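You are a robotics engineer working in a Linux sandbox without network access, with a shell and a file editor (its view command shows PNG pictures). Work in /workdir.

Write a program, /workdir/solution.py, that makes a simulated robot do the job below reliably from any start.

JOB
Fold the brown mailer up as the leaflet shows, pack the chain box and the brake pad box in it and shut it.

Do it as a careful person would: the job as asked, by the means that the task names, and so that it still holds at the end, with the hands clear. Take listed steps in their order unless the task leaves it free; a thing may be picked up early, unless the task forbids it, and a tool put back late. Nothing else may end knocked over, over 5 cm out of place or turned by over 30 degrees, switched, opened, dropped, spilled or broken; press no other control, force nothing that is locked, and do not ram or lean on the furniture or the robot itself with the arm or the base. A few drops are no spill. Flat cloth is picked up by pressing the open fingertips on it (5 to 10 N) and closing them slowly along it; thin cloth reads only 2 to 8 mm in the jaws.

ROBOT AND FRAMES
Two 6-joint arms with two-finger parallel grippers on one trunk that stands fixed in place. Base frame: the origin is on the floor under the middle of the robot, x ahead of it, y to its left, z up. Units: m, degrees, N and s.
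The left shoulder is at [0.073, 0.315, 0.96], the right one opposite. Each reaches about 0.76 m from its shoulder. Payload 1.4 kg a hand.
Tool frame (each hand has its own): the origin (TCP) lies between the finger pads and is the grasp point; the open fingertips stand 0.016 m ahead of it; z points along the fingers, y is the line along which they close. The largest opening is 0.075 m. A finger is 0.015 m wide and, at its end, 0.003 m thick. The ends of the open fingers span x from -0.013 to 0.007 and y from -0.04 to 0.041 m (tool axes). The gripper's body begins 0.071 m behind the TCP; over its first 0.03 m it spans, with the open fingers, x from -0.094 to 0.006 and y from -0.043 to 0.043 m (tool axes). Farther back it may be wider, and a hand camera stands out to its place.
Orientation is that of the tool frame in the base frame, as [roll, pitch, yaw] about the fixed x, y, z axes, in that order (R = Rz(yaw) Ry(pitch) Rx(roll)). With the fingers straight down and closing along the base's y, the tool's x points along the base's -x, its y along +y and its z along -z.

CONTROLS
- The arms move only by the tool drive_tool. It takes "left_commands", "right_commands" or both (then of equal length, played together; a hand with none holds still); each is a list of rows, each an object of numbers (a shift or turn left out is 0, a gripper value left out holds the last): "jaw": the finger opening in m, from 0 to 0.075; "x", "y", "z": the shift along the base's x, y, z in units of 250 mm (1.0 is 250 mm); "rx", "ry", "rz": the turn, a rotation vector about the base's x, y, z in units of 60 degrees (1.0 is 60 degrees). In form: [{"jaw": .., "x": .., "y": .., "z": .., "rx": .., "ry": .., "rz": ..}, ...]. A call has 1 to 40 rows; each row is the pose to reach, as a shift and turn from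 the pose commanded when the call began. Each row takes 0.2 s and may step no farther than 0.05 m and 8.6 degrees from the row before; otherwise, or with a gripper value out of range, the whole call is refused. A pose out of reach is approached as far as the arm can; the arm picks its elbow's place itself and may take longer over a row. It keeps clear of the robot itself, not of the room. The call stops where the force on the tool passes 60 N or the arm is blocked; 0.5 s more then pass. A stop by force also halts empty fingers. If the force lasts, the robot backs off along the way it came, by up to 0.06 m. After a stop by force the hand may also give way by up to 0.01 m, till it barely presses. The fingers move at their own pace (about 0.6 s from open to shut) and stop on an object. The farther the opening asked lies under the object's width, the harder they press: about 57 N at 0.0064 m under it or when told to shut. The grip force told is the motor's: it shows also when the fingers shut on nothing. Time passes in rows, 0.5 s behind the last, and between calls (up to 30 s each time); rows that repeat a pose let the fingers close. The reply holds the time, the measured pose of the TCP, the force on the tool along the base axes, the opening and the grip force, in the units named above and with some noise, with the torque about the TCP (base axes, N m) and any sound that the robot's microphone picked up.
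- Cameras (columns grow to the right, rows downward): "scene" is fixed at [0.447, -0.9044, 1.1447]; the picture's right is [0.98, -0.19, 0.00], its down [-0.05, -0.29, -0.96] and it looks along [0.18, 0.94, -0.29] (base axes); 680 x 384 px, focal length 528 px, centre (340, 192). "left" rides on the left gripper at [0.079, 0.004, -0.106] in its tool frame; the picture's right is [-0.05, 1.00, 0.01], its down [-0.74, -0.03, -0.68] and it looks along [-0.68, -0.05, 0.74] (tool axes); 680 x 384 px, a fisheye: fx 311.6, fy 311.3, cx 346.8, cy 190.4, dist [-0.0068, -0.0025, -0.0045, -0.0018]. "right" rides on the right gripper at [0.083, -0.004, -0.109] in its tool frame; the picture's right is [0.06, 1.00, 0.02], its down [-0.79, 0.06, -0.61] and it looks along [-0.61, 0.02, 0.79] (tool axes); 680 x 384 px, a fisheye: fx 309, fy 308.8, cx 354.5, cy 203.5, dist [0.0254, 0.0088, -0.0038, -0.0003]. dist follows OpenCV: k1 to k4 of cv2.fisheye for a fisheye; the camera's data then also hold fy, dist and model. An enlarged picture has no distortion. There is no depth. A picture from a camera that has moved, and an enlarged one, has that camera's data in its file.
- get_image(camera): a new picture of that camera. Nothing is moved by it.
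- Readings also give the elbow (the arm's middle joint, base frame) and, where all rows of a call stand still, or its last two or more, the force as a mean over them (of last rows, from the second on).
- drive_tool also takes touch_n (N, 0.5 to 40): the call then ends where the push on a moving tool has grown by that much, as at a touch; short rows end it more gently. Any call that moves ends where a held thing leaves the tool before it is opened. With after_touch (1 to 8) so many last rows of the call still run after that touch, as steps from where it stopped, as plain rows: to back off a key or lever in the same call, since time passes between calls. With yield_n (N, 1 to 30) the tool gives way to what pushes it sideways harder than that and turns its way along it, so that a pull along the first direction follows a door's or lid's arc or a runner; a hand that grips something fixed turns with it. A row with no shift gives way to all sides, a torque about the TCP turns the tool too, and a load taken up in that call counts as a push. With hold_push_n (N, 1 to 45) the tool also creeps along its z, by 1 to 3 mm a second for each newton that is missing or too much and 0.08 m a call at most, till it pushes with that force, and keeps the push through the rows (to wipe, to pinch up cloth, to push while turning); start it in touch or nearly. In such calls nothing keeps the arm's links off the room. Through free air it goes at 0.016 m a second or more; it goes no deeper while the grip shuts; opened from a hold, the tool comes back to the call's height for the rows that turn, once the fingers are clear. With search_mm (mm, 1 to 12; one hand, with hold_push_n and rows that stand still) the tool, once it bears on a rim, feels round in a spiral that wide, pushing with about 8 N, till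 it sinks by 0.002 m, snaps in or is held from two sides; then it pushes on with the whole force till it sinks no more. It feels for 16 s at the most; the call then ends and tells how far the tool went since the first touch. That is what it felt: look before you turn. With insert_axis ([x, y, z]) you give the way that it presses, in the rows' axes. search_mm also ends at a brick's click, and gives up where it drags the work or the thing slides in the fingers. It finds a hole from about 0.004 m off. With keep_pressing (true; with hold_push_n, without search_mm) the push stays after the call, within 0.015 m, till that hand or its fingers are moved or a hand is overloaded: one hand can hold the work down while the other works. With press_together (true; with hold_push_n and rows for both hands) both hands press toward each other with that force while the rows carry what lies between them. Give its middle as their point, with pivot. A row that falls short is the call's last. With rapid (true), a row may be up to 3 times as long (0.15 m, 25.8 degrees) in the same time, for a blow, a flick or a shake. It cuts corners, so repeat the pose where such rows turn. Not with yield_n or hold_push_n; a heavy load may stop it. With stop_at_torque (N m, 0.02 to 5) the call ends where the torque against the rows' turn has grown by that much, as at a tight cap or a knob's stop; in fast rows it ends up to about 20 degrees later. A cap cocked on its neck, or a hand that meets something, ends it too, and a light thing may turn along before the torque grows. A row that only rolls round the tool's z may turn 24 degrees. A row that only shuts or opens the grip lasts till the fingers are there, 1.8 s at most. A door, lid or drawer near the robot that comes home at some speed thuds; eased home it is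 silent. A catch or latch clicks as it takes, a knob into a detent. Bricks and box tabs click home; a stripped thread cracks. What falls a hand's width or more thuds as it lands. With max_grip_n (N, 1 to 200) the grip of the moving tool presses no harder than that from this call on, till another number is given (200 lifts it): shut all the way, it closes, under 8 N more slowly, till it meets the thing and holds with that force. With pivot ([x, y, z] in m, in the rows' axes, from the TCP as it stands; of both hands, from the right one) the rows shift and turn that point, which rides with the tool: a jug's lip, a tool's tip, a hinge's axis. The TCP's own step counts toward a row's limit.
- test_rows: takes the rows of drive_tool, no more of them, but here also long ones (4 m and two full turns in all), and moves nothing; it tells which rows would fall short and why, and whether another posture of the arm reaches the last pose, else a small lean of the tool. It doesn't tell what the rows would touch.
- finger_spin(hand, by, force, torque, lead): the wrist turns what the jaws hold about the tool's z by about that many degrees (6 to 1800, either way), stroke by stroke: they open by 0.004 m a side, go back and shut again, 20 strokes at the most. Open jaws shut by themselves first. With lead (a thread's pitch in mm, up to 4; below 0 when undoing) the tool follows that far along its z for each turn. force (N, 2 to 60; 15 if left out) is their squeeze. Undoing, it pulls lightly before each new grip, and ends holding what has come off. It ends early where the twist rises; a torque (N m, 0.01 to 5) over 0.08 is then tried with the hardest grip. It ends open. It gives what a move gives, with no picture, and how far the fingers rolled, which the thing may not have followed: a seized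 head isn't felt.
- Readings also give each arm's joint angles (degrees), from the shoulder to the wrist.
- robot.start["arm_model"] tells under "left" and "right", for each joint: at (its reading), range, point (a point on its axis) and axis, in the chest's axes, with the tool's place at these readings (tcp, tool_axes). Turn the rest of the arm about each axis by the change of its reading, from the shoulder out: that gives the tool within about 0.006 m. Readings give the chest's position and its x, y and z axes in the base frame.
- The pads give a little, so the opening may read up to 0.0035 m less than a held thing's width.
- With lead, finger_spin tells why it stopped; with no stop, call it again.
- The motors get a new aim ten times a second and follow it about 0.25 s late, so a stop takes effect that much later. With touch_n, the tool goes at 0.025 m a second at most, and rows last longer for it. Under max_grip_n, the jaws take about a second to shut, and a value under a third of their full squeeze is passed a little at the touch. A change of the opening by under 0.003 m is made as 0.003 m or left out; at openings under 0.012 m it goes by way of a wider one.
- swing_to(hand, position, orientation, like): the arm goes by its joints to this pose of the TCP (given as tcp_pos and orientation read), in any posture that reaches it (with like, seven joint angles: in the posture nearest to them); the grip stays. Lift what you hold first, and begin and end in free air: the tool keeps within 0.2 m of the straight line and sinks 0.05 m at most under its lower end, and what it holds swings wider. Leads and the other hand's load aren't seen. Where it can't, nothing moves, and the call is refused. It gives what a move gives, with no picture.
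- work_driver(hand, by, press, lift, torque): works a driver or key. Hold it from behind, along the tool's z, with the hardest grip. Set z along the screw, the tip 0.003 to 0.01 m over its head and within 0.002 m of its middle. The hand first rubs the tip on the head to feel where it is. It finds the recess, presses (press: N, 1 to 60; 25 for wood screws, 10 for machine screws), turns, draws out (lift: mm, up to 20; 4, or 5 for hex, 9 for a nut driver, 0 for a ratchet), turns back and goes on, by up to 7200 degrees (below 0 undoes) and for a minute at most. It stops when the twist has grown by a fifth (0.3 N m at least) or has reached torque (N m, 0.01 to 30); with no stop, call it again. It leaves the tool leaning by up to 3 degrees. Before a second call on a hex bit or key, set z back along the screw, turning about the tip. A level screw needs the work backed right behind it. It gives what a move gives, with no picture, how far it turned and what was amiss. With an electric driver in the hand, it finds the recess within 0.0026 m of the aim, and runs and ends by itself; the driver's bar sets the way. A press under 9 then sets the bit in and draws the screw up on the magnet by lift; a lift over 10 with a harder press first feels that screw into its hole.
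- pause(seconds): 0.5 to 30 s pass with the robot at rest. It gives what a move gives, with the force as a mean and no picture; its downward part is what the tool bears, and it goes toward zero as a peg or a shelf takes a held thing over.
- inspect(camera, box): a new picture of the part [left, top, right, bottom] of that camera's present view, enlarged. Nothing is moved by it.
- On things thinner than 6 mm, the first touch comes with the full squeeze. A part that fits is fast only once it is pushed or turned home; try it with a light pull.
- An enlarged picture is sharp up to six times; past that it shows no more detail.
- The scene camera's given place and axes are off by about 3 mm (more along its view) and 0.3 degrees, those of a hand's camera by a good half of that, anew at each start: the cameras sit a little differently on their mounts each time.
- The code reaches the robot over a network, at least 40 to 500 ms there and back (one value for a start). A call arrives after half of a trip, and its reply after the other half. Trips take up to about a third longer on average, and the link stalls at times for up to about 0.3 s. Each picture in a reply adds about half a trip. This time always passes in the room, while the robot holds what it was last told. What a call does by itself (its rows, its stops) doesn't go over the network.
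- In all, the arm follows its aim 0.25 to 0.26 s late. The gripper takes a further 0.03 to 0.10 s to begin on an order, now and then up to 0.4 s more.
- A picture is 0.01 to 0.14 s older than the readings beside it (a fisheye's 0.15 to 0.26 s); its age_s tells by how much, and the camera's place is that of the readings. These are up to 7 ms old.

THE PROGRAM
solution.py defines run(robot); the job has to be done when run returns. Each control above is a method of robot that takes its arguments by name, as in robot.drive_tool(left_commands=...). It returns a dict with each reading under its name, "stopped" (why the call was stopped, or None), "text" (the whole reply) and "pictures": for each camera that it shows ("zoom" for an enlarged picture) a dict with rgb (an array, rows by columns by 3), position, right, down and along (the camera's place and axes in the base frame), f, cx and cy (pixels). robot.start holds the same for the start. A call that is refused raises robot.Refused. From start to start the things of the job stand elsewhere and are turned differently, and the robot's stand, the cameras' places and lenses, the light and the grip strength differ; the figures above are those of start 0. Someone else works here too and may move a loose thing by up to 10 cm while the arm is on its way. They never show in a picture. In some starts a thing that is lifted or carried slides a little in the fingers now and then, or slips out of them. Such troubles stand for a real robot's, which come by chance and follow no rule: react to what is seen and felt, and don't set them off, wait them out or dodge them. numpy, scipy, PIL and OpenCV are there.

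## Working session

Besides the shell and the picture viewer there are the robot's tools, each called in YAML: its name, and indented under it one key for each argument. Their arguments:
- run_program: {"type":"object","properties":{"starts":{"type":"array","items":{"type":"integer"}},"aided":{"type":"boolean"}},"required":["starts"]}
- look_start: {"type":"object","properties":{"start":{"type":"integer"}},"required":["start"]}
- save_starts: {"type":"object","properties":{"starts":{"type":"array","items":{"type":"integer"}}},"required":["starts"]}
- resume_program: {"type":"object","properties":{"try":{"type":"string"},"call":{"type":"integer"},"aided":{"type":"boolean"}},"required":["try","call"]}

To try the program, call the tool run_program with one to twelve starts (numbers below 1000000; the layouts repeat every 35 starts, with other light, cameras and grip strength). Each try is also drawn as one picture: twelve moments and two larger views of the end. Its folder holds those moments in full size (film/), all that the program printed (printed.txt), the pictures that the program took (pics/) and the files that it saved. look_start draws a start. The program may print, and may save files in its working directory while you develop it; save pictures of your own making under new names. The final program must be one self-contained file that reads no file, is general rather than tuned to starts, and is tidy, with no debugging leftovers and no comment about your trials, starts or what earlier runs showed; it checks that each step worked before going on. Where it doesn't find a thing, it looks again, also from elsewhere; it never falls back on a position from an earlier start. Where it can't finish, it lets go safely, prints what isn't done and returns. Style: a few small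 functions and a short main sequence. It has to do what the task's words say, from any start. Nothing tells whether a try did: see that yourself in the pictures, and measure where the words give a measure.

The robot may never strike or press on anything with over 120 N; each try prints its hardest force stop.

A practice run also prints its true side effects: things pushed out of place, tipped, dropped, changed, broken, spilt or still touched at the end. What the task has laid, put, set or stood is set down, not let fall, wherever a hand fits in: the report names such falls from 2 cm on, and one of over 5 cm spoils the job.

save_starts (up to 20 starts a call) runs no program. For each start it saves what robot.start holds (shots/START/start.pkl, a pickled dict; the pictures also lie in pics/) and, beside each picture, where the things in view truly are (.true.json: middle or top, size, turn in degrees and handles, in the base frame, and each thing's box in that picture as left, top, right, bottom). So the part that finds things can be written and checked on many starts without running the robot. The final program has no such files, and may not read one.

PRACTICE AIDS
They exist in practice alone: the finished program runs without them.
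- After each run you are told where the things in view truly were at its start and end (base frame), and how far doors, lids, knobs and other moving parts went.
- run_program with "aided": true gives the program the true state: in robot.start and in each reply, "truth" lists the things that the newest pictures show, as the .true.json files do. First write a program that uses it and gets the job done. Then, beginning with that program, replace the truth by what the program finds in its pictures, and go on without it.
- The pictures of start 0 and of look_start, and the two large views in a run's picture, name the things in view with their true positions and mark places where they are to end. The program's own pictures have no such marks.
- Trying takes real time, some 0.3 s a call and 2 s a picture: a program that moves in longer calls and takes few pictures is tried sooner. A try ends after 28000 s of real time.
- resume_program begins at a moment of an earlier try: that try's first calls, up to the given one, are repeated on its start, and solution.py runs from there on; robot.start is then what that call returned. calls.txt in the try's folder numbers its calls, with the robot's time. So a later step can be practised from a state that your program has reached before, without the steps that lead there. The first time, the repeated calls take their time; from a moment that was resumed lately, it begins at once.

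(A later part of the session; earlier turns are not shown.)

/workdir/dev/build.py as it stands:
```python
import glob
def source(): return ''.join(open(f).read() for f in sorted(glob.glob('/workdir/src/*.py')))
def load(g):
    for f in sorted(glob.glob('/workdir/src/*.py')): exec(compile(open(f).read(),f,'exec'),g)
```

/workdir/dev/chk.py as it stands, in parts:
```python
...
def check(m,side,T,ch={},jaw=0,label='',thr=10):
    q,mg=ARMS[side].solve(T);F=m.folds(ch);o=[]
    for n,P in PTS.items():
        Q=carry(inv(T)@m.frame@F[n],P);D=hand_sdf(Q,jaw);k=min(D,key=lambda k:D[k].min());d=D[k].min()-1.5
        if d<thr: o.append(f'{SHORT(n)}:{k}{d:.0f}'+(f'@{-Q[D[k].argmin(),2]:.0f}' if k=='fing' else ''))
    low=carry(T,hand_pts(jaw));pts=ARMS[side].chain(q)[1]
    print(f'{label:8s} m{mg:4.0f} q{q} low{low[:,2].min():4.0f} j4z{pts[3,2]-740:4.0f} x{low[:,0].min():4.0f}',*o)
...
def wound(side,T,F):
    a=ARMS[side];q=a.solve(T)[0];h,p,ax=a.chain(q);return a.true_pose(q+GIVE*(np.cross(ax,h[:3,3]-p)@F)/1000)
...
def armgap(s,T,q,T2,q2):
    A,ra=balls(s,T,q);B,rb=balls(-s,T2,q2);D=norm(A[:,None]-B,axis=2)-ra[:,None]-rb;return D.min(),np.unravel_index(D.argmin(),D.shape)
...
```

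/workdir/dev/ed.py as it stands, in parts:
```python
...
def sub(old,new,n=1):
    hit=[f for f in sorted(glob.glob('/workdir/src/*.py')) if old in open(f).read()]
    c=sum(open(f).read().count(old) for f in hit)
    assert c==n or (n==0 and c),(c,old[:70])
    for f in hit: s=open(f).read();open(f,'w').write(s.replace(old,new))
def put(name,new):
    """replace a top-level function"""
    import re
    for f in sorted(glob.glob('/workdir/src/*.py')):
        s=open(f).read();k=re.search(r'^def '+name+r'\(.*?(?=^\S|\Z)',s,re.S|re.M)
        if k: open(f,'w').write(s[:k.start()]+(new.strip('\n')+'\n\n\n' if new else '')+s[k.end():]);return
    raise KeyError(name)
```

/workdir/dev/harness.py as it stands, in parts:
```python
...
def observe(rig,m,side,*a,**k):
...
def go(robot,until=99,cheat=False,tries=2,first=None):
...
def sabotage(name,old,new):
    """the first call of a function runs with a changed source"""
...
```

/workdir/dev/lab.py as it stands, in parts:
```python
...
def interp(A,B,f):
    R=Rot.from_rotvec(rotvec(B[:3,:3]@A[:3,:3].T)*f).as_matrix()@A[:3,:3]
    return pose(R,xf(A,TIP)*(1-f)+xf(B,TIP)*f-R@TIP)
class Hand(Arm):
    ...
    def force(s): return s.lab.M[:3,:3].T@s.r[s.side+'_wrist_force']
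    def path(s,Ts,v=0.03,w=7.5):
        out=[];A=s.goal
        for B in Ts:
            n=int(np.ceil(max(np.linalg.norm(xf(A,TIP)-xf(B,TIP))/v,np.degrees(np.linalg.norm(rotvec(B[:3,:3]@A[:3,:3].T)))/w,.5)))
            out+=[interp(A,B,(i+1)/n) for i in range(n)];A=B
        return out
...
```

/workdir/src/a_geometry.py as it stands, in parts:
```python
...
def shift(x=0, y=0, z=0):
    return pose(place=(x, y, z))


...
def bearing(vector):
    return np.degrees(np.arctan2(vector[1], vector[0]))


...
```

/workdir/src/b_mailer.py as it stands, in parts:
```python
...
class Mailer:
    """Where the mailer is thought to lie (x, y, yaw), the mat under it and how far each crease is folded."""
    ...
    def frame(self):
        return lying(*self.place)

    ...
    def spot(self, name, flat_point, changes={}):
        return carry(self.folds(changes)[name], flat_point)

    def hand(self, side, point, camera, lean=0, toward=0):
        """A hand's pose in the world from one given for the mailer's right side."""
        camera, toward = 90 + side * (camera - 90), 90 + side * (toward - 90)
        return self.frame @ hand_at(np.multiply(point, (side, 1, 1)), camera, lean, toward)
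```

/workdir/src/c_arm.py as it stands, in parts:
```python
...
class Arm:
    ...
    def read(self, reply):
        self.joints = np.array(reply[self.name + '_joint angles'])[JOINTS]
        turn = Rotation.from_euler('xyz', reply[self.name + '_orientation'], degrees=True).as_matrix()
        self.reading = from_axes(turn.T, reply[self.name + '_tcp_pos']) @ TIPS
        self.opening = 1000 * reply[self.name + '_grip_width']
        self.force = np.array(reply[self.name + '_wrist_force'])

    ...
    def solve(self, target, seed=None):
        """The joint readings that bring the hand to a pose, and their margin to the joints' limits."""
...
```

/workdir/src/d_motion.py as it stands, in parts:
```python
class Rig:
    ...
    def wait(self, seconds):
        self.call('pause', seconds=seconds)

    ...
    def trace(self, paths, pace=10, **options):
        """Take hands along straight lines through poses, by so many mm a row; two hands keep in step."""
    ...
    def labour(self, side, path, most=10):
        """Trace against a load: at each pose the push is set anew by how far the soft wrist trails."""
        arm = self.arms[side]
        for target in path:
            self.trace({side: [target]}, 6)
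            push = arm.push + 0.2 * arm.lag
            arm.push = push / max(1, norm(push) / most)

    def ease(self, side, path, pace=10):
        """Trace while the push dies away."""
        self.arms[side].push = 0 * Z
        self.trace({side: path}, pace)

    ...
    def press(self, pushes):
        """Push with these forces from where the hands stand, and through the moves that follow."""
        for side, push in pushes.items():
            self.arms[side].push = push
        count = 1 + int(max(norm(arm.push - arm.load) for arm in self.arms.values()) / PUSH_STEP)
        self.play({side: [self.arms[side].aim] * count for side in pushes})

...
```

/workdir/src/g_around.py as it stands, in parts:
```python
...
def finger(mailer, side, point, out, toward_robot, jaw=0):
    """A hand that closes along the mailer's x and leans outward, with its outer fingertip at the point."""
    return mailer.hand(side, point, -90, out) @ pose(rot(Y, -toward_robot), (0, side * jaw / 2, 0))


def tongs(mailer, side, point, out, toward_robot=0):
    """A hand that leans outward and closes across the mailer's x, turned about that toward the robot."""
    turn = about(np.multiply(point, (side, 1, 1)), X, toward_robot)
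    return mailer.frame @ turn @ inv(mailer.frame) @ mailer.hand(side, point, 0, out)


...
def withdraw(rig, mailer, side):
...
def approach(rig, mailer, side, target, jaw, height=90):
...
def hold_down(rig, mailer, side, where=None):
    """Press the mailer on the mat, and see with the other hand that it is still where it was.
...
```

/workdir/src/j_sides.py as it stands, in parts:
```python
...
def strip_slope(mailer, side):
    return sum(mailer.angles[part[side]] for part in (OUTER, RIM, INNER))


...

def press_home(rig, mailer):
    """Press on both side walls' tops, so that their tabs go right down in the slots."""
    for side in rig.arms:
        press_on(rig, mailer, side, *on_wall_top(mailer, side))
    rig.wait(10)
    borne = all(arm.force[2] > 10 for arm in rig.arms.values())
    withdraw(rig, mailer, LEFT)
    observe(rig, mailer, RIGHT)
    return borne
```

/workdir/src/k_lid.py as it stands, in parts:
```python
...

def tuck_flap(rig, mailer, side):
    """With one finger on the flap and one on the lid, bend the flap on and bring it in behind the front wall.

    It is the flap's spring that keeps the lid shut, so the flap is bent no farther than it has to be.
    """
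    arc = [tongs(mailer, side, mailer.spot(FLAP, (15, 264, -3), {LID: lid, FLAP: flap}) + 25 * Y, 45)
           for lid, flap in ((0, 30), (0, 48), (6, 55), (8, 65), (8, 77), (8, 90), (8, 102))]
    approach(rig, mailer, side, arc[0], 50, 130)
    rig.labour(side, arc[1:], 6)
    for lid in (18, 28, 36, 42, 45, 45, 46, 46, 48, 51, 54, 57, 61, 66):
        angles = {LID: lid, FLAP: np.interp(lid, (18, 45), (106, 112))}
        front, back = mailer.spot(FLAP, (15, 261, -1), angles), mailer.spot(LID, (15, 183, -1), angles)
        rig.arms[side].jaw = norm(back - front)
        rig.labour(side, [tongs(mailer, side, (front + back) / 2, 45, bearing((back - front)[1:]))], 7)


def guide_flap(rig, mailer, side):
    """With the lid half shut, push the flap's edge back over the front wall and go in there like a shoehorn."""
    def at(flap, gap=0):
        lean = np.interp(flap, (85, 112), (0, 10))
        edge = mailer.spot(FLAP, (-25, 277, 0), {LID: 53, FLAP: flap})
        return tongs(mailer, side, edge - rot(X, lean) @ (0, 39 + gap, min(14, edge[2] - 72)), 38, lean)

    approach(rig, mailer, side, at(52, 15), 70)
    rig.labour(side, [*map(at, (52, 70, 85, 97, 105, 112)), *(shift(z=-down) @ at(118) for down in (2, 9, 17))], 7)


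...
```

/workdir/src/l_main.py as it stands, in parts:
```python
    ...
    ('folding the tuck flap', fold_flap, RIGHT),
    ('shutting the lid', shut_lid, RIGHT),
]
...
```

```bash
cd /workdir; for r in runs/096_*; do echo -n "${r##*start}: "; grep -E 'press_home/press |press_home/wait' $r/trace.txt | cut -d' ' -f3- | sed 's/p\[0 0 -30\] w[0-9]* //' | tr '\n' ' ' | cut -c1-230; echo; done
```

```text
60: L[-92 -13 56] e[-3 -8 -9] | lwt=94 liw=86 |  R[92 -15 55] e[3 -10 -10] | rwt=95 riw=85 |  

61: L[-94 -13 56] e[-5 -7 -9] | lwt=92 liw=88 |  R[93 -14 55] e[4 -8 -10] | rwt=95 riw=86 |  

62: L[-92 -12 55] e[-3 -7 -10] | lwt=95 liw=86 |  R[91 -14 55] e[2 -9 -10] | rwt=95 riw=86 |  

63: L[-93 -14 55] e[-4 -9 -10] | lwt=95 liw=86 |  R[91 -15 55] e[2 -10 -10] | rwt=95 riw=86 |  

64: L[-94 -14 55] e[-5 -9 -10] | fw=89 bw=89 |  R[92 -12 56] e[3 -7 -9] | rwt=94 riw=86 |  

65: L[-93 -15 55] e[-4 -10 -10] | lwt=90 liw=90 |  R[128 -62 35] e[39 -57 -30] | M[418 -41 -105] rwt=95 riw=85 tilt=70 R[126 -65 35] e[37 -60 -30] |  R[128 -68 36] e[39 -63 -29] | M[391 -44 -104] l=-2 tilt=69 |  R[128 -63 36] e[39 -58

66: L[-93 -12 55] e[-4 -7 -10] | lwt=95 liw=86 |  R[91 -15 54] e[2 -10 -11] | rwt=95 riw=85 |  

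67: L[-93 -13 55] e[-4 -8 -10] | lwt=95 liw=86 |  R[92 -12 55] e[3 -7 -10] | rwt=94 riw=86 |  

68: L[-93 -14 56] e[-4 -9 -9] | lwt=94 liw=86 |  R[91 -15 55] e[2 -10 -10] | rwt=94 riw=86 |  

69: L[-94 -13 56] e[-5 -8 -9] | lwt=95 liw=85 |  R[91 -14 55] e[2 -9 -10] | rwt=94 riw=86 |  

70: L[-93 -12 56] e[-4 -7 -9] | lwt=94 liw=86 |  R[91 -14 55] e[2 -9 -10] | rwt=94 riw=86 |  

72: L[-90 -14 56] e[-1 -8 -9] | lwt=94 liw=86 |  R[92 -13 55] e[3 -8 -10] | rwt=94 riw=86 |  
```

```bash
cd /workdir/dev; cat chk.py ed.py; head -30 off.py
```

```text
from off import *
np.set_printoptions(precision=0)
SHORT=lambda n:''.join(w[0] for w in n.split()) if n!='floor' else 'fl'
s0=pickle.load(open('/workdir/shots/0/start.pkl','rb'));ARMS={k:Arm(s0,k) for k in (LEFT,RIGHT)}
def box(P,lo,hi):
    d=np.maximum(np.stack(lo,-1)-P,P-np.stack(hi,-1));return norm(np.maximum(d,0),axis=-1)+np.minimum(d.max(-1),0)
def hand_sdf(P,jaw):
    """P in tip frame; returns dict part->distance"""
    x,y,h=P[:,0],abs(P[:,1]),-P[:,2];Q=np.c_[x,y,h];o=np.ones(len(P))
    t=np.interp(h,[0,28,66,80],[2.5,6.7,21,21]);x0=np.interp(h,[0,62,75],[-5.5,-56,-89]);x1=np.interp(h,[0,80],[5.5,11])
    D={'fing':box(Q,[x0,o*jaw/2,0*o],[x1,jaw/2+t,80*o]),'body':box(Q,[-95.5,-50,80],[5,43,115])}
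    d=np.c_[np.hypot(x+45.5,y)-31,abs(h-170)-55];D['wrist']=norm(np.maximum(d,0),axis=1)+np.minimum(d.max(1),0)
    D['cam']=np.minimum(box(Q,[-20,-9,128],[85,6,140]),norm(Q-(88,0,132),axis=1)-24)
    return D
_g=np.stack(np.meshgrid(np.arange(-230,231,3.),np.arange(-120,280,3.)),-1).reshape(-1,2)
PTS={}
for n,p in PANELS.items():
    e=np.vstack([a+r*np.linspace(0,1,40)[:,None] for a,r,_ in zip(*sides_of(p[3]))]);q=np.vstack([_g[outside(p[3],_g)<0],e]);PTS[n]=np.c_[q,np.full(len(q),1.5)]
def hand_pts(jaw): return np.array([(x,y*sg,-h) for sg in(1,-1) for x,y,h in[(11,jaw/2+21,66),(-56,jaw/2+21,62),(-89,jaw/2+21,75),(-95,43,80),(5,43,80),(88,20,132),(110,0,132),(88,0,110),(-45,31,220),(-76,0,220)]])
def check(m,side,T,ch={},jaw=0,label='',thr=10):
    q,mg=ARMS[side].solve(T);F=m.folds(ch);o=[]
    for n,P in PTS.items():
        Q=carry(inv(T)@m.frame@F[n],P);D=hand_sdf(Q,jaw);k=min(D,key=lambda k:D[k].min());d=D[k].min()-1.5
        if d<thr: o.append(f'{SHORT(n)}:{k}{d:.0f}'+(f'@{-Q[D[k].argmin(),2]:.0f}' if k=='fing' else ''))
    low=carry(T,hand_pts(jaw));pts=ARMS[side].chain(q)[1]
    print(f'{label:8s} m{mg:4.0f} q{q} low{low[:,2].min():4.0f} j4z{pts[3,2]-740:4.0f} x{low[:,0].min():4.0f}',*o)
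_c=np.stack(np.meshgrid(np.arange(-100,116,5.),np.arange(-55,56,5.),-np.arange(78,230,5.)),-1).reshape(-1,3)
_D=hand_sdf(_c,0);BODY=_c[np.minimum(np.minimum(_D['body'],_D['wrist']),_D['cam'])<1]
def wound(side,T,F):
    a=ARMS[side];q=a.solve(T)[0];h,p,ax=a.chain(q);return a.true_pose(q+GIVE*(np.cross(ax,h[:3,3]-p)@F)/1000)
def gap(A,B):
    D=hand_sdf(carry(inv(A)@B,BODY),0);return min(D[k].min() for k in('body','wrist','cam'))
def cyl(P,a,b,r):
    u=(b-a)/norm(b-a);t=(P-(a+b)/2)@u;d=np.c_[norm(P-(a+b)/2-t[:,None]*u,axis=1)-r,abs(t)-norm(b-a)/2];return norm(np.maximum(d,0),axis=1)+np.minimum(d.max(1),0)
def arm_sdf(side,T,q,W,jaw):
    a=ARMS[side];h,p,ax=a.chain(q+a.slack(q,a.errors));p=carry(T@inv(h),p);c=carry(T,(-45.5,0,-182.3));u=(p[4]-c)/norm(p[4]-c)
    D=hand_sdf(carry(inv(T),W),jaw);D['j5']=cyl(W,c+30*u,c+100*u,32);D['fore']=np.minimum(cyl(W,p[2],p[3],38),norm(W-p[3],axis=1)-45)
    return D,c+85*u
def clear(m,side,T,ch={},jaw=0,touch=(),other=None,step=3,hmin=35):
    q,mg=ARMS[side].solve(T);F=m.folds(ch);o={'lim':mg,'J3':q[2]-55}
    names=np.concatenate([[n]*len(P[::step]) for n,P in PTS.items()]);W=np.vstack([carry(m.frame@F[n],P[::step]) for n,P in PTS.items()])
    D,j5=arm_sdf(side,T,q,W,jaw);h=-carry(inv(T),W)[:,2]
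    D['fing']=np.where(np.isin(names,touch)&(h<hmin),99,D['fing']+8*np.isin(names,touch))
    for k,d in D.items(): o[SHORT(names[d.argmin()])+':'+k]=d.min()-1.5
    P=carry(T,np.vstack([hand_pts(jaw),BODY[::11]]));o['mat']=min(P[:,2].min(),j5[2]-35);o['plat']=np.maximum(P[:,0]-172,P[:,2]-118).min()
    if other is not None: o['arms']=gap(T,other)-45
    return o
def show(o,thr=14): return ' '.join(f'{k}{v:.0f}' for k,v in sorted(o.items(),key=lambda e:e[1]) if v<thr)
def best(m,side,make,grid,ch={},jaw=0,touch=(),other=None,top=4,label='',**kw):
    R=[]
    for g in grid:
        T=make(*g)
        if ARMS[side].solve(T)[1]<3: continue
        o=clear(m,side,T,ch,jaw,touch,other,**kw);R.append((min(o.values()),g,o))
    R.sort(key=lambda r:-r[0]);print(label,' | '.join(f"{g} {v:.0f} {show(o,v+3)}" for v,g,o in R[:top]))
BODY=BODY[::3]
def balls(side,T,q):
    a=ARMS[side];h,p,ax=a.chain(q+a.slack(q,a.errors));p=carry(T@inv(h),p);c=carry(T,(-45.5,0,-182.3));u=(p[4]-c)/norm(p[4]-c)
    B=[(p[3],45)]+[(p[3]+t*(p[2]-p[3]),38) for t in(.15,.3,.5)]+[(c+k*u,34) for k in(40,60,80)]+[(carry(T,(-45.5,0,-k)),32) for k in(130,160,190,205)]+[(carry(T,(x,y,-97)),20) for x in(-80,-45,-10) for y in(-28,28)]+[(carry(T,(88,0,-132)),24)]
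    return np.array([b[0] for b in B]),np.array([b[1] for b in B])
def armgap(s,T,q,T2,q2):
    A,ra=balls(s,T,q);B,rb=balls(-s,T2,q2);D=norm(A[:,None]-B,axis=2)-ra[:,None]-rb;return D.min(),np.unravel_index(D.argmin(),D.shape)
def stream(f):
    with open(f,'rb') as g:
        while g.peek(1): yield pickle.load(g)
def cem(f,lo,hi,n=60,it=10,seed=0):
    r=np.random.default_rng(seed);lo,hi=np.array(lo,float),np.array(hi,float);G=r.uniform(lo,hi,(3*n,len(lo)));R=[]
    for _ in range(it):
        for g in G.round():
            o=f(*g);R.append((min(o.values()),g,o))
        R.sort(key=lambda r:-r[0]);B=np.array([x[1] for x in R[:12]]);G=r.multivariate_normal(B.mean(0),1.5*np.cov(B.T)+.5*np.eye(len(lo)),n).clip(lo,hi)
    print(R[0][1],round(R[0][0]),show(R[0][2],R[0][0]+10))
import glob
def sub(old,new,n=1):
    hit=[f for f in sorted(glob.glob('/workdir/src/*.py')) if old in open(f).read()]
    c=sum(open(f).read().count(old) for f in hit)
    assert c==n or (n==0 and c),(c,old[:70])
    for f in hit: s=open(f).read();open(f,'w').write(s.replace(old,new))
def put(name,new):
    """replace a top-level function"""
    import re
    for f in sorted(glob.glob('/workdir/src/*.py')):
        s=open(f).read();k=re.search(r'^def '+name+r'\(.*?(?=^\S|\Z)',s,re.S|re.M)
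        if k: open(f,'w').write(s[:k.start()]+(new.strip('\n')+'\n\n\n' if new else '')+s[k.end():]);return
    raise KeyError(name)
import sys,pickle,time,glob,os;sys.path.insert(0,'/workdir/dev');import build;build.load(globals())
np.set_printoptions(precision=2,suppress=True,linewidth=220)
def load_views(run,arms=None,pat='v*'):
    st=int(run.split('start')[1])
    if arms is None:
        s=pickle.load(open(f'/workdir/shots/{st%35}/start.pkl','rb'));arms={k:Arm(s,k) for k in (LEFT,RIGHT)}
    V=[]
    for f in sorted(glob.glob(f'/workdir/runs/{run}/{pat}.pkl')):
        d=pickle.load(open(f,'rb'));a=arms[d['side']];p=d['pic'];a.joints=d['hands'][d['side']][2]
        a.reading=d.get('reading',from_axes([p['right'],p['down'],p['along']],p['position'])@inv(a.mount))
        v=View(p,a);v.d=d;v.n=int(os.path.basename(f)[1:5]);V.append(v)
    return arms,V
def sheet(ims,c=2,k=1,f='/tmp/s.png'):
    ims=[np.ascontiguousarray(i).astype('uint8') for i in ims]
    while len(ims)%c: ims.append(ims[0]*0)
    im=np.vstack([np.hstack(ims[i:i+c]) for i in range(0,len(ims),c)])[...,::-1]
    cv2.imwrite(f,cv2.resize(im,None,fx=k,fy=k,interpolation=cv2.INTER_AREA))
def dots(im,u,col=(255,0,0),r=1):
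    im=np.ascontiguousarray(im).copy()
    for p in u:
        if abs(p).max()<3000: cv2.circle(im,tuple(np.round(p).astype(int).tolist()),r,col,-1)
    return im
import json
def truth(s):
    T={}
    for f in glob.glob(f'/workdir/shots/{s}/pics/*.true.json'):
        d=json.load(open(f))
        for t in (d if isinstance(d,list) else d.get('things',d)): T[t['name']]=t
    return T
def lv(run,a=0,b=9999,by=None):
```

```bash
cd /workdir/dev; python - <<'E'
from chk import *
ang={n:(0 if n in(FLOOR,LID,FLAP,*WING.values()) else 90) for n in PANELS}
for place in ((412,0,-90),(435,30,-80),(390,-30,-100)):
    m=Mailer(place,None,ang)
    for out in (0,8,15):
        T={s:finger(m,s,(89,-5,65),out,25) for s in (1,-1)};q={s:ARMS[s].solve(T[s]) for s in T}
        W={s:wound(s,T[s],-30*Z-2*s*m.frame[:3,0]) for s in T}
        print(place,out,[round(q[s][1]) for s in q],round(armgap(1,T[1],q[1][0],T[-1],q[-1][0])[0]),round(armgap(1,W[1],ARMS[1].solve(W[1])[0],W[-1],ARMS[-1].solve(W[-1])[0])[0]))
m=Mailer((412,0,-90),None,{**ang,WING[1]:95,WING[-1]:95})
for l0 in (25,40):
  for lid,flap in ((0,45),(6,65),(8,85),(8,102)):
    for k in (.5,1):
        tip=m.spot(FLAP,(15,264,-3),{LID:l0+lid,FLAP:flap});T=tongs(m,1,tip+25*rot(X,k*l0)@Y,45,k*l0)
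        check(m,1,T,{LID:l0+lid,FLAP:flap},50,f'{l0} {lid} {flap} {k}',6)
for lid,flap in ((0,45),(6,65),(8,85),(8,102)):
    tip=m.spot(FLAP,(15,264,-3),{LID:lid,FLAP:flap});check(m,1,tongs(m,1,tip+25*Y,45),{LID:lid,FLAP:flap},50,f'0 {lid} {flap}',6)
E
```

```text
(412, 0, -90) 0 [65, 65] 26 38
(412, 0, -90) 8 [60, 60] 87 100
(412, 0, -90) 15 [55, 55] 132 153
(435, 30, -80) 0 [63, 65] 31 42
(435, 30, -80) 8 [69, 58] 92 104
(435, 30, -80) 15 [70, 53] 132 156
(390, -30, -100) 0 [55, 67] 23 35
(390, -30, -100) 8 [48, 63] 84 98
(390, -30, -100) 15 [43, 59] 132 151
25 0 45 0.5 m  56 q[ 31.  14. 107.  23.  58. -54.] low 198 j4z 402 x 337 tf:fing-1@0
25 0 45 1 m  56 q[ 34.   7. 119.   8.  65. -56.] low 202 j4z 388 x 299 tf:fing-1@1
25 6 65 0.5 m  56 q[ 32.  13. 114.  16.  58. -52.] low 174 j4z 378 x 323 tf:fing-1@-0
25 6 65 1 m  50 q[ 35.   7. 125.   2.  66. -55.] low 178 j4z 364 x 285 tf:fing-1@-0
25 8 85 0.5 m  56 q[ 32.  15. 116.  12.  58. -52.] low 156 j4z 359 x 323 l:fing2@-2 tf:fing-0@-1
25 8 85 1 m  48 q[ 35.   9. 127.  -3.  66. -55.] low 160 j4z 345 x 285 l:fing5@-0 tf:fing-1@-0
25 8 102 0.5 m  56 q[ 32.  17. 116.  10.  58. -53.] low 145 j4z 348 x 329 l:fing1@-1 tf:fing0@-1
25 8 102 1 m  48 q[ 35.  11. 127.  -5.  65. -55.] low 149 j4z 334 x 291 l:fing5@0 tf:fing-0@-1
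40 0 45 0.5 m  51 q[ 35.   7. 124.   6.  64. -53.] low 176 j4z 369 x 287 tf:fing-1@-0
40 0 45 1 m  35 q[ 41.   0. 140. -17.  76. -58.] low 169 j4z 335 x 232 tf:fing-1@1
40 6 65 0.5 m  47 q[ 36.   9. 128.  -1.  64. -52.] low 149 j4z 341 x 280 l:fing5@-1 tf:fing-1@-0
40 6 65 1 m  31 q[ 42.   4. 144. -25.  77. -58.] low 142 j4z 307 x 224 tf:fing-1@-0
40 8 85 0.5 m  46 q[ 36.  12. 129.  -5.  64. -52.] low 131 j4z 324 x 284 l:fing-1@1 tf:fing-0@-1
40 8 85 1 m  30 q[ 42.   8. 145. -30.  77. -58.] low 125 j4z 290 x 229 l:fing5@-0 tf:fing-1@-0
40 8 102 0.5 m  47 q[ 35.  15. 128.  -6.  63. -53.] low 123 j4z 315 x 294 l:fing-1@-0 tf:fing0@-1
40 8 102 1 m  31 q[ 41.  12. 144. -32.  76. -59.] low 116 j4z 281 x 238 l:fing5@0 tf:fing-0@-1
0 0 45   m  37 q[ 25.  33.  72.  51.  50. -57.] low 218 j4z 433 x 418 tf:fing-1@1
0 6 65   m  44 q[ 26.  29.  83.  44.  50. -55.] low 202 j4z 417 x 395 tf:fing-1@-0
0 8 85   m  48 q[ 27.  28.  88.  39.  50. -54.] low 185 j4z 400 x 388 l:fing5@-0 tf:fing-1@-0
0 8 102  m  48 q[ 27.  29.  90.  36.  50. -55.] low 173 j4z 387 x 389 l:fing5@0 tf:fing-0@-1
```

```bash
cd /workdir/dev; python - <<'E'
from ed import *
put('press_home','''
def press_home(rig, mailer):
    """Press on both side walls' tops, so that their tabs go right down in the slots."""
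    for side in rig.arms:
        approach(rig, mailer, side, finger(mailer, side, (89, -5, 65), 4, 25), 0)
    rig.press({side: -30 * Z - side * mailer.frame[:3, 0] for side in rig.arms})
    rig.wait(10)
    borne = all(arm.force[2] > 10 for arm in rig.arms.values())
    rig.press(dict.fromkeys(rig.arms, 0 * Z))
    withdraw(rig, mailer, LEFT)
    observe(rig, mailer, RIGHT)
    return borne
''')
put('tuck_flap','''
def tuck_flap(rig, mailer, side):
    """With one finger on the flap and one on the lid, bend the flap on and bring it in behind the front wall.

    It is the flap's spring that keeps the lid shut, so the flap is bent no farther than it has to be.
    """
    start = max(0, mailer.angles[LID] - 4)
    arc = [mailer.spot(FLAP, (15, 264, -3), {LID: start + lid, FLAP: flap}) + 25 * rot(X, start) @ Y
           for lid, flap in ((0, 30), (0, 48), (6, 55), (8, 65), (8, 77), (8, 90), (8, 102))]
    approach(rig, mailer, side, tongs(mailer, side, arc[0], 45, start), 50, 130)
    rig.labour(side, [tongs(mailer, side, point, 45, start) for point in arc[1:]], 6)
    for lid in (18, 28, 36, 42, 45, 45, 46, 46, 48, 51, 54, 57, 61, 66):
        angles = {LID: max(lid, start + 8), FLAP: np.interp(lid, (18, 45), (106, 112))}
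        front, back = mailer.spot(FLAP, (15, 261, -1), angles), mailer.spot(LID, (15, 183, -1), angles)
        rig.arms[side].jaw = norm(back - front)
        rig.labour(side, [tongs(mailer, side, (front + back) / 2, 45, bearing((back - front)[1:]))], 7)


def lower_lid(rig, mailer, side):
    """Take the finger off the tucked flap, while the one on the lid goes on down."""
    rig.arms[side].push = rig.arms[side].push * Y - 7 * Z
    for lid, jaw, turn in ((69, 52, 26), (72, 57, 15), (76, 62, 4), (81, 62, 0), (86, 62, 0), (90, 62, 0)):
        point = mailer.spot(LID, (15, 183, -2), {LID: lid}) - jaw / 2 * rot(X, turn) @ Y
        rig.arms[side].jaw = jaw
        rig.labour(side, [tongs(mailer, side, point, 45, turn)])
''')
put('shut_lid','''
def press_lid(rig, mailer, side, guided):
    """Press down a lid whose flap is in, or is being guided in by the other hand."""
    arc = [tongs(mailer, side, mailer.spot(LID, (62 * guided, 192, -3), {LID: angle}), 52)
           for angle in (45, 60, 68, 75, 82, 90)]
    approach(rig, mailer, side, arc[0], 0, 110 if guided else 175)
    rig.labour(side, arc[1:4], 6)
    if guided:
        rig.ease(-side, [rig.arms[-side].goal @ shift(z=-45)], 4)
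        withdraw(rig, mailer, -side)
    rig.labour(side, arc[4:])


def shut_lid(rig, mailer, side):
    """Shut the lid from wherever it stands, keep it down a while and see that it stays."""
    lid = mailer.angles[LID]
    hold_down(rig, mailer, -side)
    mailer.hoped = {LID: 91, FLAP: 88}
    if lid < 47:
        tuck_flap(rig, mailer, side)
        lower_lid(rig, mailer, side)
    elif lid < 62:
        guide_flap(rig, mailer, side)
        side = -side
        press_lid(rig, mailer, side, True)
    else:
        press_lid(rig, mailer, side, False)
    rig.press({side: -9 * Z})
    rig.wait(20)
    withdraw(rig, mailer, side)
    withdraw(rig, mailer, -side)
    rig.wait(5)
    observe(rig, mailer, RIGHT)
    return mailer.angles[LID] > 87
''')
sub("return sum(mailer.angles[part[side]] for part in (OUTER, RIM, INNER))","return sum(max(-3, mailer.angles[part[side]]) for part in (OUTER, RIM, INNER))")
E
cat > ../solution.py <<'E'
import sys;sys.path.insert(0,'/workdir/dev')
from harness import *
def run(robot):
    sabotage('shut_lid','lower_lid(rig, mailer, side)','rig.ease(side, [rig.arms[side].goal @ shift(z=-60)], 4);withdraw(rig,mailer,side);withdraw(rig,mailer,-side);observe(rig,mailer,side);return False')
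    go(robot,tries=4)
E
cd ..; for r in runs/096_* runs/102_*; do echo -n "${r##*start}: "; sed -n '/^S12/,/^S13/p' $r/log.txt | grep -o 'low=[0-9/-]* lwt=[0-9/-]* liw=[0-9/-]*' | sed 's/l[a-z]*=//g' | uniq | cut -d' ' -f1-3 | awk '{split($1,a,"/"); if(a[1]!=p)printf "%s; ",$0; p=a[1]}'; echo; done
```

```text
60: 4/-0 16/21 2/0; 
61: 4/-0 10/21 12/4; 
62: 10/5 -4/0 -7/0; 12/8 -3/1 -5/1; 19/14 -4/1 -0/1; 50/50 31/53 29/2; 
63: 12/7 -6/0 -1/1; 20/13 -8/1 -2/1; 22/14 -7/1 -5/1; 19/15 -4/1 -0/1; 
64: 5/1 14/22 2/0; 
65: 11/5 -4/3 -2/1; 19/12 -1/5 -4/1; 
66: 5/-0 13/20 2/0; 
67: 10/4 -1/5 -1/1; 14/12 3/7 4/1; 
68: 3/-0 15/22 5/1; 
69: 2/1 17/20 6/4; 
70: 4/-0 0/9 4/0; 3/0 19/29 8/1; 
72: 6/4 4/8 -0/1; 
73: 3/-0 15/21 6/1; 
74: 2/1 17/20 -0/0; 
75: 2/0 16/22 5/1; 
76: 2/1 17/20 6/4; 
77: 6/2 3/7 -0/1; 16/10 0/9 2/1; 
78: 16/8 -10/2 1/1; 20/12 -6/2 -6/1; 21/13 -6/2 -9/1; 20/12 -7/2 -9/1; 23/12 -1/2 -10/1; 74/51 94/12 80/1; 
79: 4/1 2/8 1/0; 12/9 2/10 5/1; 
80: 2/-0 20/22 1/0; 90/90 81/79 87/100; 
81: 5/-0 13/22 5/1; 
82: 6/4 3/7 3/1; 
83: 5/-0 17/21 2/3; 
84: 5/1 14/22 1/1; 
```

resume_program:
  try: "102_start78"
  call: 809
  aided: true

```text
start 78: the program ran to its end; ended at 2192 s after 164 calls; force stops 0; side effects: none; picture: runs/104_start78/film.png
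truly, at the start (base frame, m): brown mailer middle [0.462, 0.122, 0.732], turned -120.0 degrees; chain box middle [0.503, 0.391, 0.74], turned 71.0 degrees; brown mailer inside top [0.465, 0.12, 0.733], turned -120.0 degrees; brake pad box middle [0.515, -0.239, 0.739], turned 27.0 degrees; brown mailer front wall middle [0.389, 0.165, 0.732], turned to 0.0 degrees (shut 90.0, open 0.0); brown mailer right inner wall middle [0.364, -0.045, 0.732], turned to 0.0 degrees (shut 90.0, open 0.0); brown mailer left front ear middle [0.447, 0.263, 0.732], turned to -0.0 degrees (shut 90.0, open 0.0); brown mailer right wall top middle [0.381, -0.016, 0.732], turned to 0.0 degrees (shut 90.0, open 0.0); brown mailer right outer wall middle [0.399, 0.015, 0.732], turned to -0.0 degrees (shut 90.0, open 0.0); brown mailer left outer wall middle [0.525, 0.23, 0.732], turned to -0.0 degrees (shut 90.0, open 0.0); brown mailer right front ear middle [0.332, 0.067, 0.732], turned to -0.0 degrees (shut 90.0, open 0.0); brown mailer right back ear middle [0.477, -0.018, 0.732], turned to 0.0 degrees (shut 90.0, open 0.0); brown mailer left wall top middle [0.543, 0.26, 0.732], turned to 0.0 degrees (shut 90.0, open 0.0); brown mailer left inner wall middle [0.56, 0.29, 0.732], turned to 0.0 degrees (shut 90.0, open 0.0); brown mailer back wall middle [0.536, 0.079, 0.732], turned to -0.0 degrees (shut 90.0, open 0.0); brown mailer left back ear middle [0.592, 0.178, 0.732], turned to 0.0 degrees (shut 90.0, open 0.0)
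truly, at the end (base frame, m): brown mailer middle [0.405, -0.044, 0.732], turned -85.0 degrees; chain box middle [0.421, -0.043, 0.743], turned -86.0 degrees; brown mailer inside top [0.409, -0.044, 0.733], turned -85.0 degrees; brake pad box middle [0.415, -0.039, 0.761], turned 94.0 degrees; brown mailer left wall top middle [0.397, 0.045, 0.795], turned to 92.8 degrees (shut 90.0, open 0.0); brown mailer left outer wall middle [0.397, 0.049, 0.764], turned to 89.6 degrees (shut 90.0, open 0.0); brown mailer left lid wing middle [0.397, 0.035, 0.776], turned to 94.6 degrees (shut 90.0, open 0.0); brown mailer left inner wall middle [0.398, 0.042, 0.764], turned to 86.5 degrees (shut 90.0, open 0.0); brown mailer right wall top middle [0.412, -0.134, 0.795], turned to 92.0 degrees (shut 90.0, open 0.0); brown mailer right lid wing middle [0.41, -0.124, 0.776], turned to 94.8 degrees (shut 90.0, open 0.0); brown mailer right outer wall middle [0.413, -0.138, 0.764], turned to 89.6 degrees (shut 90.0, open 0.0); brown mailer right inner wall middle [0.412, -0.13, 0.764], turned to 87.3 degrees (shut 90.0, open 0.0); brown mailer right back ear middle [0.442, -0.132, 0.762], turned to 89.5 degrees (shut 90.0, open 0.0); brown mailer lid middle [0.406, -0.044, 0.799], turned to 84.4 degrees (shut 90.0, open 0.0); brown mailer tuck flap middle [0.354, -0.049, 0.775], turned to 94.8 degrees (shut 90.0, open 0.0); brown mailer front wall middle [0.351, -0.049, 0.763], turned to 89.4 degrees (shut 90.0, open 0.0)
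truly, parts that move: brown mailer front wall turns from 90 (shut) to 0 (open) degrees: 0 at the start, 0 to 89.6 on the way, 89.4 at the end; brown mailer right inner wall turns from 90 (shut) to 0 (open) degrees: 0 at the start, 0 to 87.3 on the way, 87.3 at the end; brown mailer left front ear turns from 90 (shut) to 0 (open) degrees: -0 at the start, -0 to 89.5 on the way, 89.5 at the end; brown mailer right wall top turns from 90 (shut) to 0 (open) degrees: 0 at the start, 0 to 92.1 on the way, 92 at the end; brown mailer right outer wall turns from 90 (shut) to 0 (open) degrees: -0 at the start, -0 to 89.6 on the way, 89.6 at the end; brown mailer left outer wall turns from 90 (shut) to 0 (open) degrees: -0 at the start, -0 to 90.4 on the way, 89.6 at the end; brown mailer right front ear turns from 90 (shut) to 0 (open) degrees: -0 at the start, -0 to -0 on the way, -0 at the end; brown mailer right back ear turns from 90 (shut) to 0 (open) degrees: 0 at the start, 0 to 89.5 on the way, 89.5 at the end
resume mismatch 0.3
FAILED S19 shutting the lid @973
```

```bash
cd /workdir; cat runs/104*/log.txt | cut -c1-170; dev/tr 855 910 | cut -c1-130
```

```text
S18 @809 folding the tuck flap
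  #812 see[ 2.2 -1.7  0. ] l=-2/-1 tf=54/54 lw=95/95 rw=100/96 
  #818 see[ 2.9 -1.9 -0.1] l=-2/-1 tf=54/54 lw=95/95 rw=100/96 
  #832 see[ 1.  -0.4 -0. ] l=-3/-1 tf=54/52 lw=95/95 rw=100/96 
S19 @832 shutting the lid
  SABOTAGE shut_lid
  #838 see[ 3.1 -0.8  0.6] l=-3/-1 tf=54/52 lw=95/95 rw=100/96 
  #867 see[ 2.6 -1.   0.3] l=33/32 tf=51/72 lw=95/95 rw=100/95 
  not done @867 [405.7 -19.7 -83.8] M[-1.3 -2.5 -0.3] fw=90 liw=97 low=90 lwt=82 lw=95 l=32 rbe=90 riw=87 row=90 rwt=92 rw=95 tf=72
  #871 see[ 2.4 -0.4 -0.2] l=33/32 tf=51/72 lw=95/95 rw=100/95 
  #877 see[ 2.8 -0.8 -0.3] l=33/32 tf=51/72 lw=95/95 rw=100/95 
  #915 see[ 1.  -1.6  0.2] l=84/83 tf=85/96 lw=95/95 rw=100/95 
  not done @915 [403.  -32.2 -83.8] M[-1.7 -0.8 -0.2] fw=89 liw=86 low=90 lwt=93 lw=95 l=83 rbe=90 riw=87 row=90 rwt=92 rw=95 tf=96
  #919 see[ 2.2 -2.  -0.1] l=84/83 tf=85/96 lw=95/95 rw=100/95 
  #925 see[ 3.1 -1.2  0.2] l=84/82 tf=85/96 lw=95/95 rw=100/95 
  #942 see[ 1.  -0.6  0.6] l=87/84 tf=83/95 lw=95/95 rw=100/95 
  not done @942 [405.1 -37.3 -84.5] M[-0.7 -1.  -0.6] fw=89 liw=86 low=90 lwt=93 lw=95 l=84 rbe=90 riw=87 row=90 rwt=92 rw=95 tf=95
  #946 see[ 0.8 -1.   0.4] l=87/84 tf=83/95 lw=95/95 rw=100/95 
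  #952 see[ 2.6 -0.9  0.3] l=87/84 tf=83/95 lw=95/95 rw=100/95 
  #969 see[ 1.6 -1.7  0.4] l=86/84 tf=83/95 lw=95/95 rw=100/95 
  not done @969 [406.6 -43.3 -84.7] M[-1.8 -1.4 -0.4] fw=89 liw=86 low=90 lwt=93 lw=95 l=84 rbe=90 riw=87 row=90 rwt=92 rw=95 tf=95
  #973 see[ 1.8 -2.3 -0. ] l=86/84 tf=83/95 lw=95/95 rw=100/95 
#855 R[16 -17 102] e[1 0 -2] p[0 1 -4] w47 | l=44
#856 R[16 -19 98] e[1 0 -2] p[0 1 -4] w47 | l=48
#857 R[16 -20 94] e[1 0 -2] p[-1 1 -4] w47 | tf=122 l=51
#858 R[16 -22 90] e[1 0 -2] p[-1 1 -4] w47 | l=54
#859 R[16 -24 85] e[1 0 -2] p[-1 2 -5] w47 | l=58
#860 R[16 -26 79] e[1 0 -1] p[-2 2 -5] w47 | l=63
#861 R[57 -46 117] e[-1 3 2] w47 | tf=86 l=49
#862 R[187 -15 129] e[2 0 -1] w46 | l=32 tf=72
#863 L[-94 -6 65] e[2 0 0] w6 | M[403 -19 -84]
#864 L[-186 -15 129] e[-1 0 -1] w6 | 
#865 R[152 6 200] e[1 1 0] w74 | 
#869 L[-188 -11 128] e[-1 0 -2] w6 | 
#870 R[152 6 199] e[0 1 -1] w74 | 
#872 L[-185 -14 129] e[0 1 -1] w6 R[153 8 199] e[0 1 -1] w74 | 
#873 L[-89 3 66] e[2 3 2] w6 | M[405 -22 -84]
#874 L[-92 -6 55] e[-1 -6 -10] p[7 0 -28] w7 | lwt=91 liw=90
#878 L[-96 -7 55] e[-1 -6 -10] p[7 0 -28] w7 R[185 -14 129] e[0 2 -1] w50 | 
#879 R[16 -9 193] e[1 1 0] w50 | 
#880 R[16 -15 182] e[1 1 1] w50 | 
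#881 R[15 -28 164] e[0 -1 -2] w50 | 
#882 R[13 -29 156] e[-2 2 2] w50 | 
#883 R[15 -29 145] e[0 0 0] w50 | tf=76 l=38
#884 R[15 -26 135] e[0 -2 -2] w50 | tf=87
#885 R[13 -21 131] e[-2 -2 1] w50 | tf=97
#886 R[14 -12 120] e[-1 -3 3] w50 | tf=101
#887 R[14 -11 119] e[-1 -2 1] p[1 1 0] w50 | tf=103 l=40
#888 R[15 -9 118] e[0 0 1] p[1 1 -1] w50 | tf=106
#889 R[17 -11 113] e[2 1 1] p[1 2 -1] w50 | tf=109 l=43
#890 R[17 -13 108] e[2 1 0] p[1 2 -1] w47 | tf=111 l=47
#892 R[17 -14 106] e[2 1 -1] p[1 2 -2] w47 | 
#893 | l=48
#894 R[17 -15 103] e[2 2 -1] p[0 2 -2] w47 | tf=113 l=50
#895 R[16 -17 99] e[1 1 -2] p[0 2 -2] w47 | l=53
#896 R[16 -19 95] e[1 1 -1] p[0 2 -2] w47 | l=56
#897 R[16 -20 92] e[1 2 -1] p[-1 2 -2] w47 | l=59
#898 R[16 -23 88] e[1 1 1] p[-1 2 -2] w47 | l=61
#899 R[15 -24 81] e[0 1 1] p[-1 3 -3] w47 | tf=114 l=65
#900 L[-95 -7 55] e[0 -6 -10] p[7 0 -28] w7 R[16 -30 77] e[1 0 -3] p[-2 0 -7] w52 | lwt=92 tf=104 liw=88 l=68
#901 L[-94 -9 55] e[0 -7 -10] p[7 0 -28] w7 R[18 -39 74] e[3 -4 -6] p[-2 0 -8] w57 | M[401 -24 -85] tf=101 l=76
#902 R[16 -39 78] e[1 1 -4] p[-3 1 -7] w62 | 
#903 R[13 -35 77] e[-2 6 -1] p[-4 1 -8] w62 | l=78
#904 R[13 -41 69] e[-2 1 -3] p[-4 0 -9] w62 | l=87 tf=92
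#905 R[12 -42 65] e[-3 1 -3] p[-4 0 -9] w62 | l=91 tf=88
#906 R[16 -41 63] e[1 2 -4] p[0 0 -9] w62 | 
#908 R[15 -41 68] e[0 2 0] w62 | l=90 tf=90
#909 R[184 -15 130] e[-1 0 0] w62 | l=84 tf=95
#910 L[-95 -2 62] e[0 0 -2] w6 | M[402 -31 -84] liw=86 l=83
```

```bash
cd /workdir/dev; cat > tuckstat.py <<'E'
import re,glob,sys,numpy as np
for pre in sys.argv[1:]:
  for r in sorted(glob.glob(f'/workdir/runs/{pre}*')):
    sees={int(k[0]):np.array(k[1].split(),float) for k in re.findall(r'#(\d+) see\[([^\]]*)\]',open(r+'/log.txt').read())}
    M=None;S={};M0=None;o=[];mx=0;n=0;e=None
    for l in open(r+'/trace.txt'):
        k=re.search(r'M\[([^\]]*)\]',l)
        if k:M=np.array(k[1].split(),float)
        S.update({a:int(b) for a,b in re.findall(r' (\w+)=(-?\d+)',l)})
        k=re.search(r'R\[[^\]]*\] e\[([^\]]*)\]',l)
        if k:e=np.array(k[1].split(),int)
        if 'tuck_flap' in l and M is not None:
            n+=1
            if M0 is None: M0=M;c=int(l.split()[0][1:]);see=sees[max(x for x in sees if x<c)]
            mx=max(mx,S['tf'])
            if n in(9,10,12,15,19,20): o.append(f"{S.get('l')}/{S['tf']}")
            if n==19: d=M-M0;ee=e
            if n==22:break
    if M0 is not None: print(r[-11:],'see',see[0],'moved',d.astype(int),'e',ee[1:],*o,'max',mx)
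E
python tuckstat.py 096 102 103 104
```

```text
096_start60 see 1.1 moved [0 0 0] e [-2 -4] 12/106 24/111 39/118 42/118 56/115 59/115 max 118
096_start61 see 2.0 moved [0 0 0] e [ 0 -2] 12/106 24/109 42/112 44/115 54/115 57/115 max 115
096_start62 see 0.4 moved [ 5 -5 -2] e [-2 -6] 12/108 23/113 38/116 44/116 59/108 62/108 max 116
096_start63 see 1.7 moved [0 0 0] e [-1 -3] 12/106 24/111 41/114 44/116 53/116 56/116 max 118
096_start64 see -0.4 moved [0 0 0] e [ 2 -4] 13/104 24/108 44/107 48/107 57/115 60/113 max 115
096_start66 see 1.6 moved [0 0 0] e [ 2 -3] 13/104 24/104 39/110 47/112 56/116 59/116 max 116
096_start68 see 0.0 moved [0 0 0] e [ 2 -3] 13/105 25/108 40/111 48/108 57/114 60/114 max 114
096_start69 see 1.3 moved [0 0 0] e [ 0 -3] 13/103 24/107 40/113 44/113 55/113 58/113 max 113
096_start70 see -0.8 moved [ 1 -2  0] e [2 2] 12/106 22/106 50/102 50/118 50/117 55/115 max 120
096_start72 see 0.7 moved [0 0 0] e [ 3 -4] 12/105 23/110 44/108 48/108 54/116 57/116 max 116
102_start73 see -0.3 moved [0 0 0] e [ 1 -3] 12/105 26/108 42/112 47/112 56/115 58/115 max 115
102_start74 see 1.6 moved [ 0 -2  0] e [-3 -4] 17/104 28/106 36/120 39/120 54/116 57/116 max 120
102_start75 see 2.3 moved [0 0 0] e [ 2 -1] 15/108 26/108 40/115 44/119 51/121 54/121 max 121
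102_start76 see 1.1 moved [0 0 0] e [1 0] 16/106 28/106 43/111 45/118 52/118 55/118 max 118
102_start77 see 0.6 moved [-2  0 -1] e [-2 -3] 17/103 27/106 37/118 39/122 52/119 55/119 max 122
102_start78 see 3.4 moved [ 6 -4  0] e [2 0] 12/106 24/110 40/112 48/114 54/111 57/111 max 114
102_start79 see 1.3 moved [0 0 0] e [ 1 -2] 16/104 27/108 42/112 45/114 54/116 58/116 max 116
102_start80 see 1.5 moved [0 0 0] e [ 2 -1] 16/104 29/108 42/114 45/116 54/116 58/118 max 118
102_start81 see 0.1 moved [0 0 0] e [ 1 -3] 16/103 27/106 42/110 44/114 55/114 58/114 max 114
102_start82 see -0.6 moved [-2  0 -1] e [ 4 -1] 14/103 26/112 41/112 44/117 48/125 52/125 max 125
102_start83 see 1.6 moved [0 0 0] e [ 1 -2] 12/107 22/113 44/110 47/110 54/116 57/116 max 116
102_start84 see 1.6 moved [ 1 -2  1] e [ 1 -1] 15/103 26/106 39/118 42/118 51/118 54/118 max 118Traceback (most recent call last):
  File "/workdir/dev/tuckstat.py", line 15, in <module>
    mx=max(mx,S['tf'])
              ~^^^^^^
KeyError: 'tf'
```

```bash
cd /workdir; dev/tr 106 118 102_start75 | cut -c1-170; cd dev; python - <<'E'
import build
for i,l in enumerate(build.source().splitlines()):
    if len(l)>120: print(i+1,len(l),l.strip()[:150])
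E
```

```text
#106 L[-146 -60 0] e[-6 -7 0] p[0 0 -2] w0 R[149 66 -1] e[3 -2 -1] p[0 0 -2] w0 | M[402 2 -91]
#107 L[-143 -55 0] e[-4 -6 0] p[0 0 -2] w0 R[150 71 0] e[3 -1 0] p[0 0 -2] w0 | M[406 0 -91]
#108 L[-142 -49 0] e[-3 1 0] p[1 2 -2] w0 R[150 74 0] e[3 3 0] p[-1 0 -2] w0 | M[412 -1 -91]
#109 R[149 75 0] e[2 4 0] p[-2 -1 -2] w0 | 
#110 L[-143 -52 1] e[-4 -2 1] w0 R[150 75 1] e[3 3 1] w0 | M[410 0 -91]
#111 L[-143 -52 119] e[-4 -3 -1] w0 R[151 73 118] e[4 2 -2] w0 | M[409 -1 -89] lfe=3 rbe=3 tilt=25
#112 L[-431 -121 199] e[-1 1 -1] w0 R[144 60 118] e[1 1 -2] w0 | M[403 -4 -91] rbe=1 tilt=0
#112 >> heard: thud
#113 R[75 -24 185] e[0 1 2] w75 | lfe=1
#116 L[-434 -116 200] e[-1 1 0] w0 R[427 -111 200] e[0 1 0] w75 | 
#117 L[-187 -16 129] e[-2 -1 -1] w70 | 
#118 L[-44 169 4] e[1 -1 1] w70 | 
348 134 rows = {arm.name + '_commands': arm.rows([*track, *[track[-1]] * count][:count]) for arm, track in zip(arms, tracks.values())}
523 122 return np.stack(np.meshgrid(np.arange(0, 1000, cell), np.arange(-700, 700, cell), height, indexing='ij'), -1)[:, :, 0]
660 123 for start, run, normal in zip(*sides_of(outline)) for part in np.arange(2, norm(run), 5) / norm(run)])
725 131 return shift(*(target - carry(attitude @ arm.mount, (0, -min(0.22 * distance, 0.55 * (distance - 150)), distance)))) @ attitude
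842 129 guesses = [Mailer(mailer.place + move, mailer.mat, {**mailer.angles, **state}) for move in moves for state in states]
1132 149 arc = [mailer.hand(side, behind_wall(mailer, FRONT, angle, 45, np.interp(angle, (10, 70), (42, 47)), np.interp(angle, (10, 30, 90), (5, 12, 3))),
1326 123 tip = mailer.spot(WING[RIGHT], (122, 162, -2), {LID: np.interp(angle, (0, 20, 90), (0, 9, 0)), WING[RIGHT]: angle})
```

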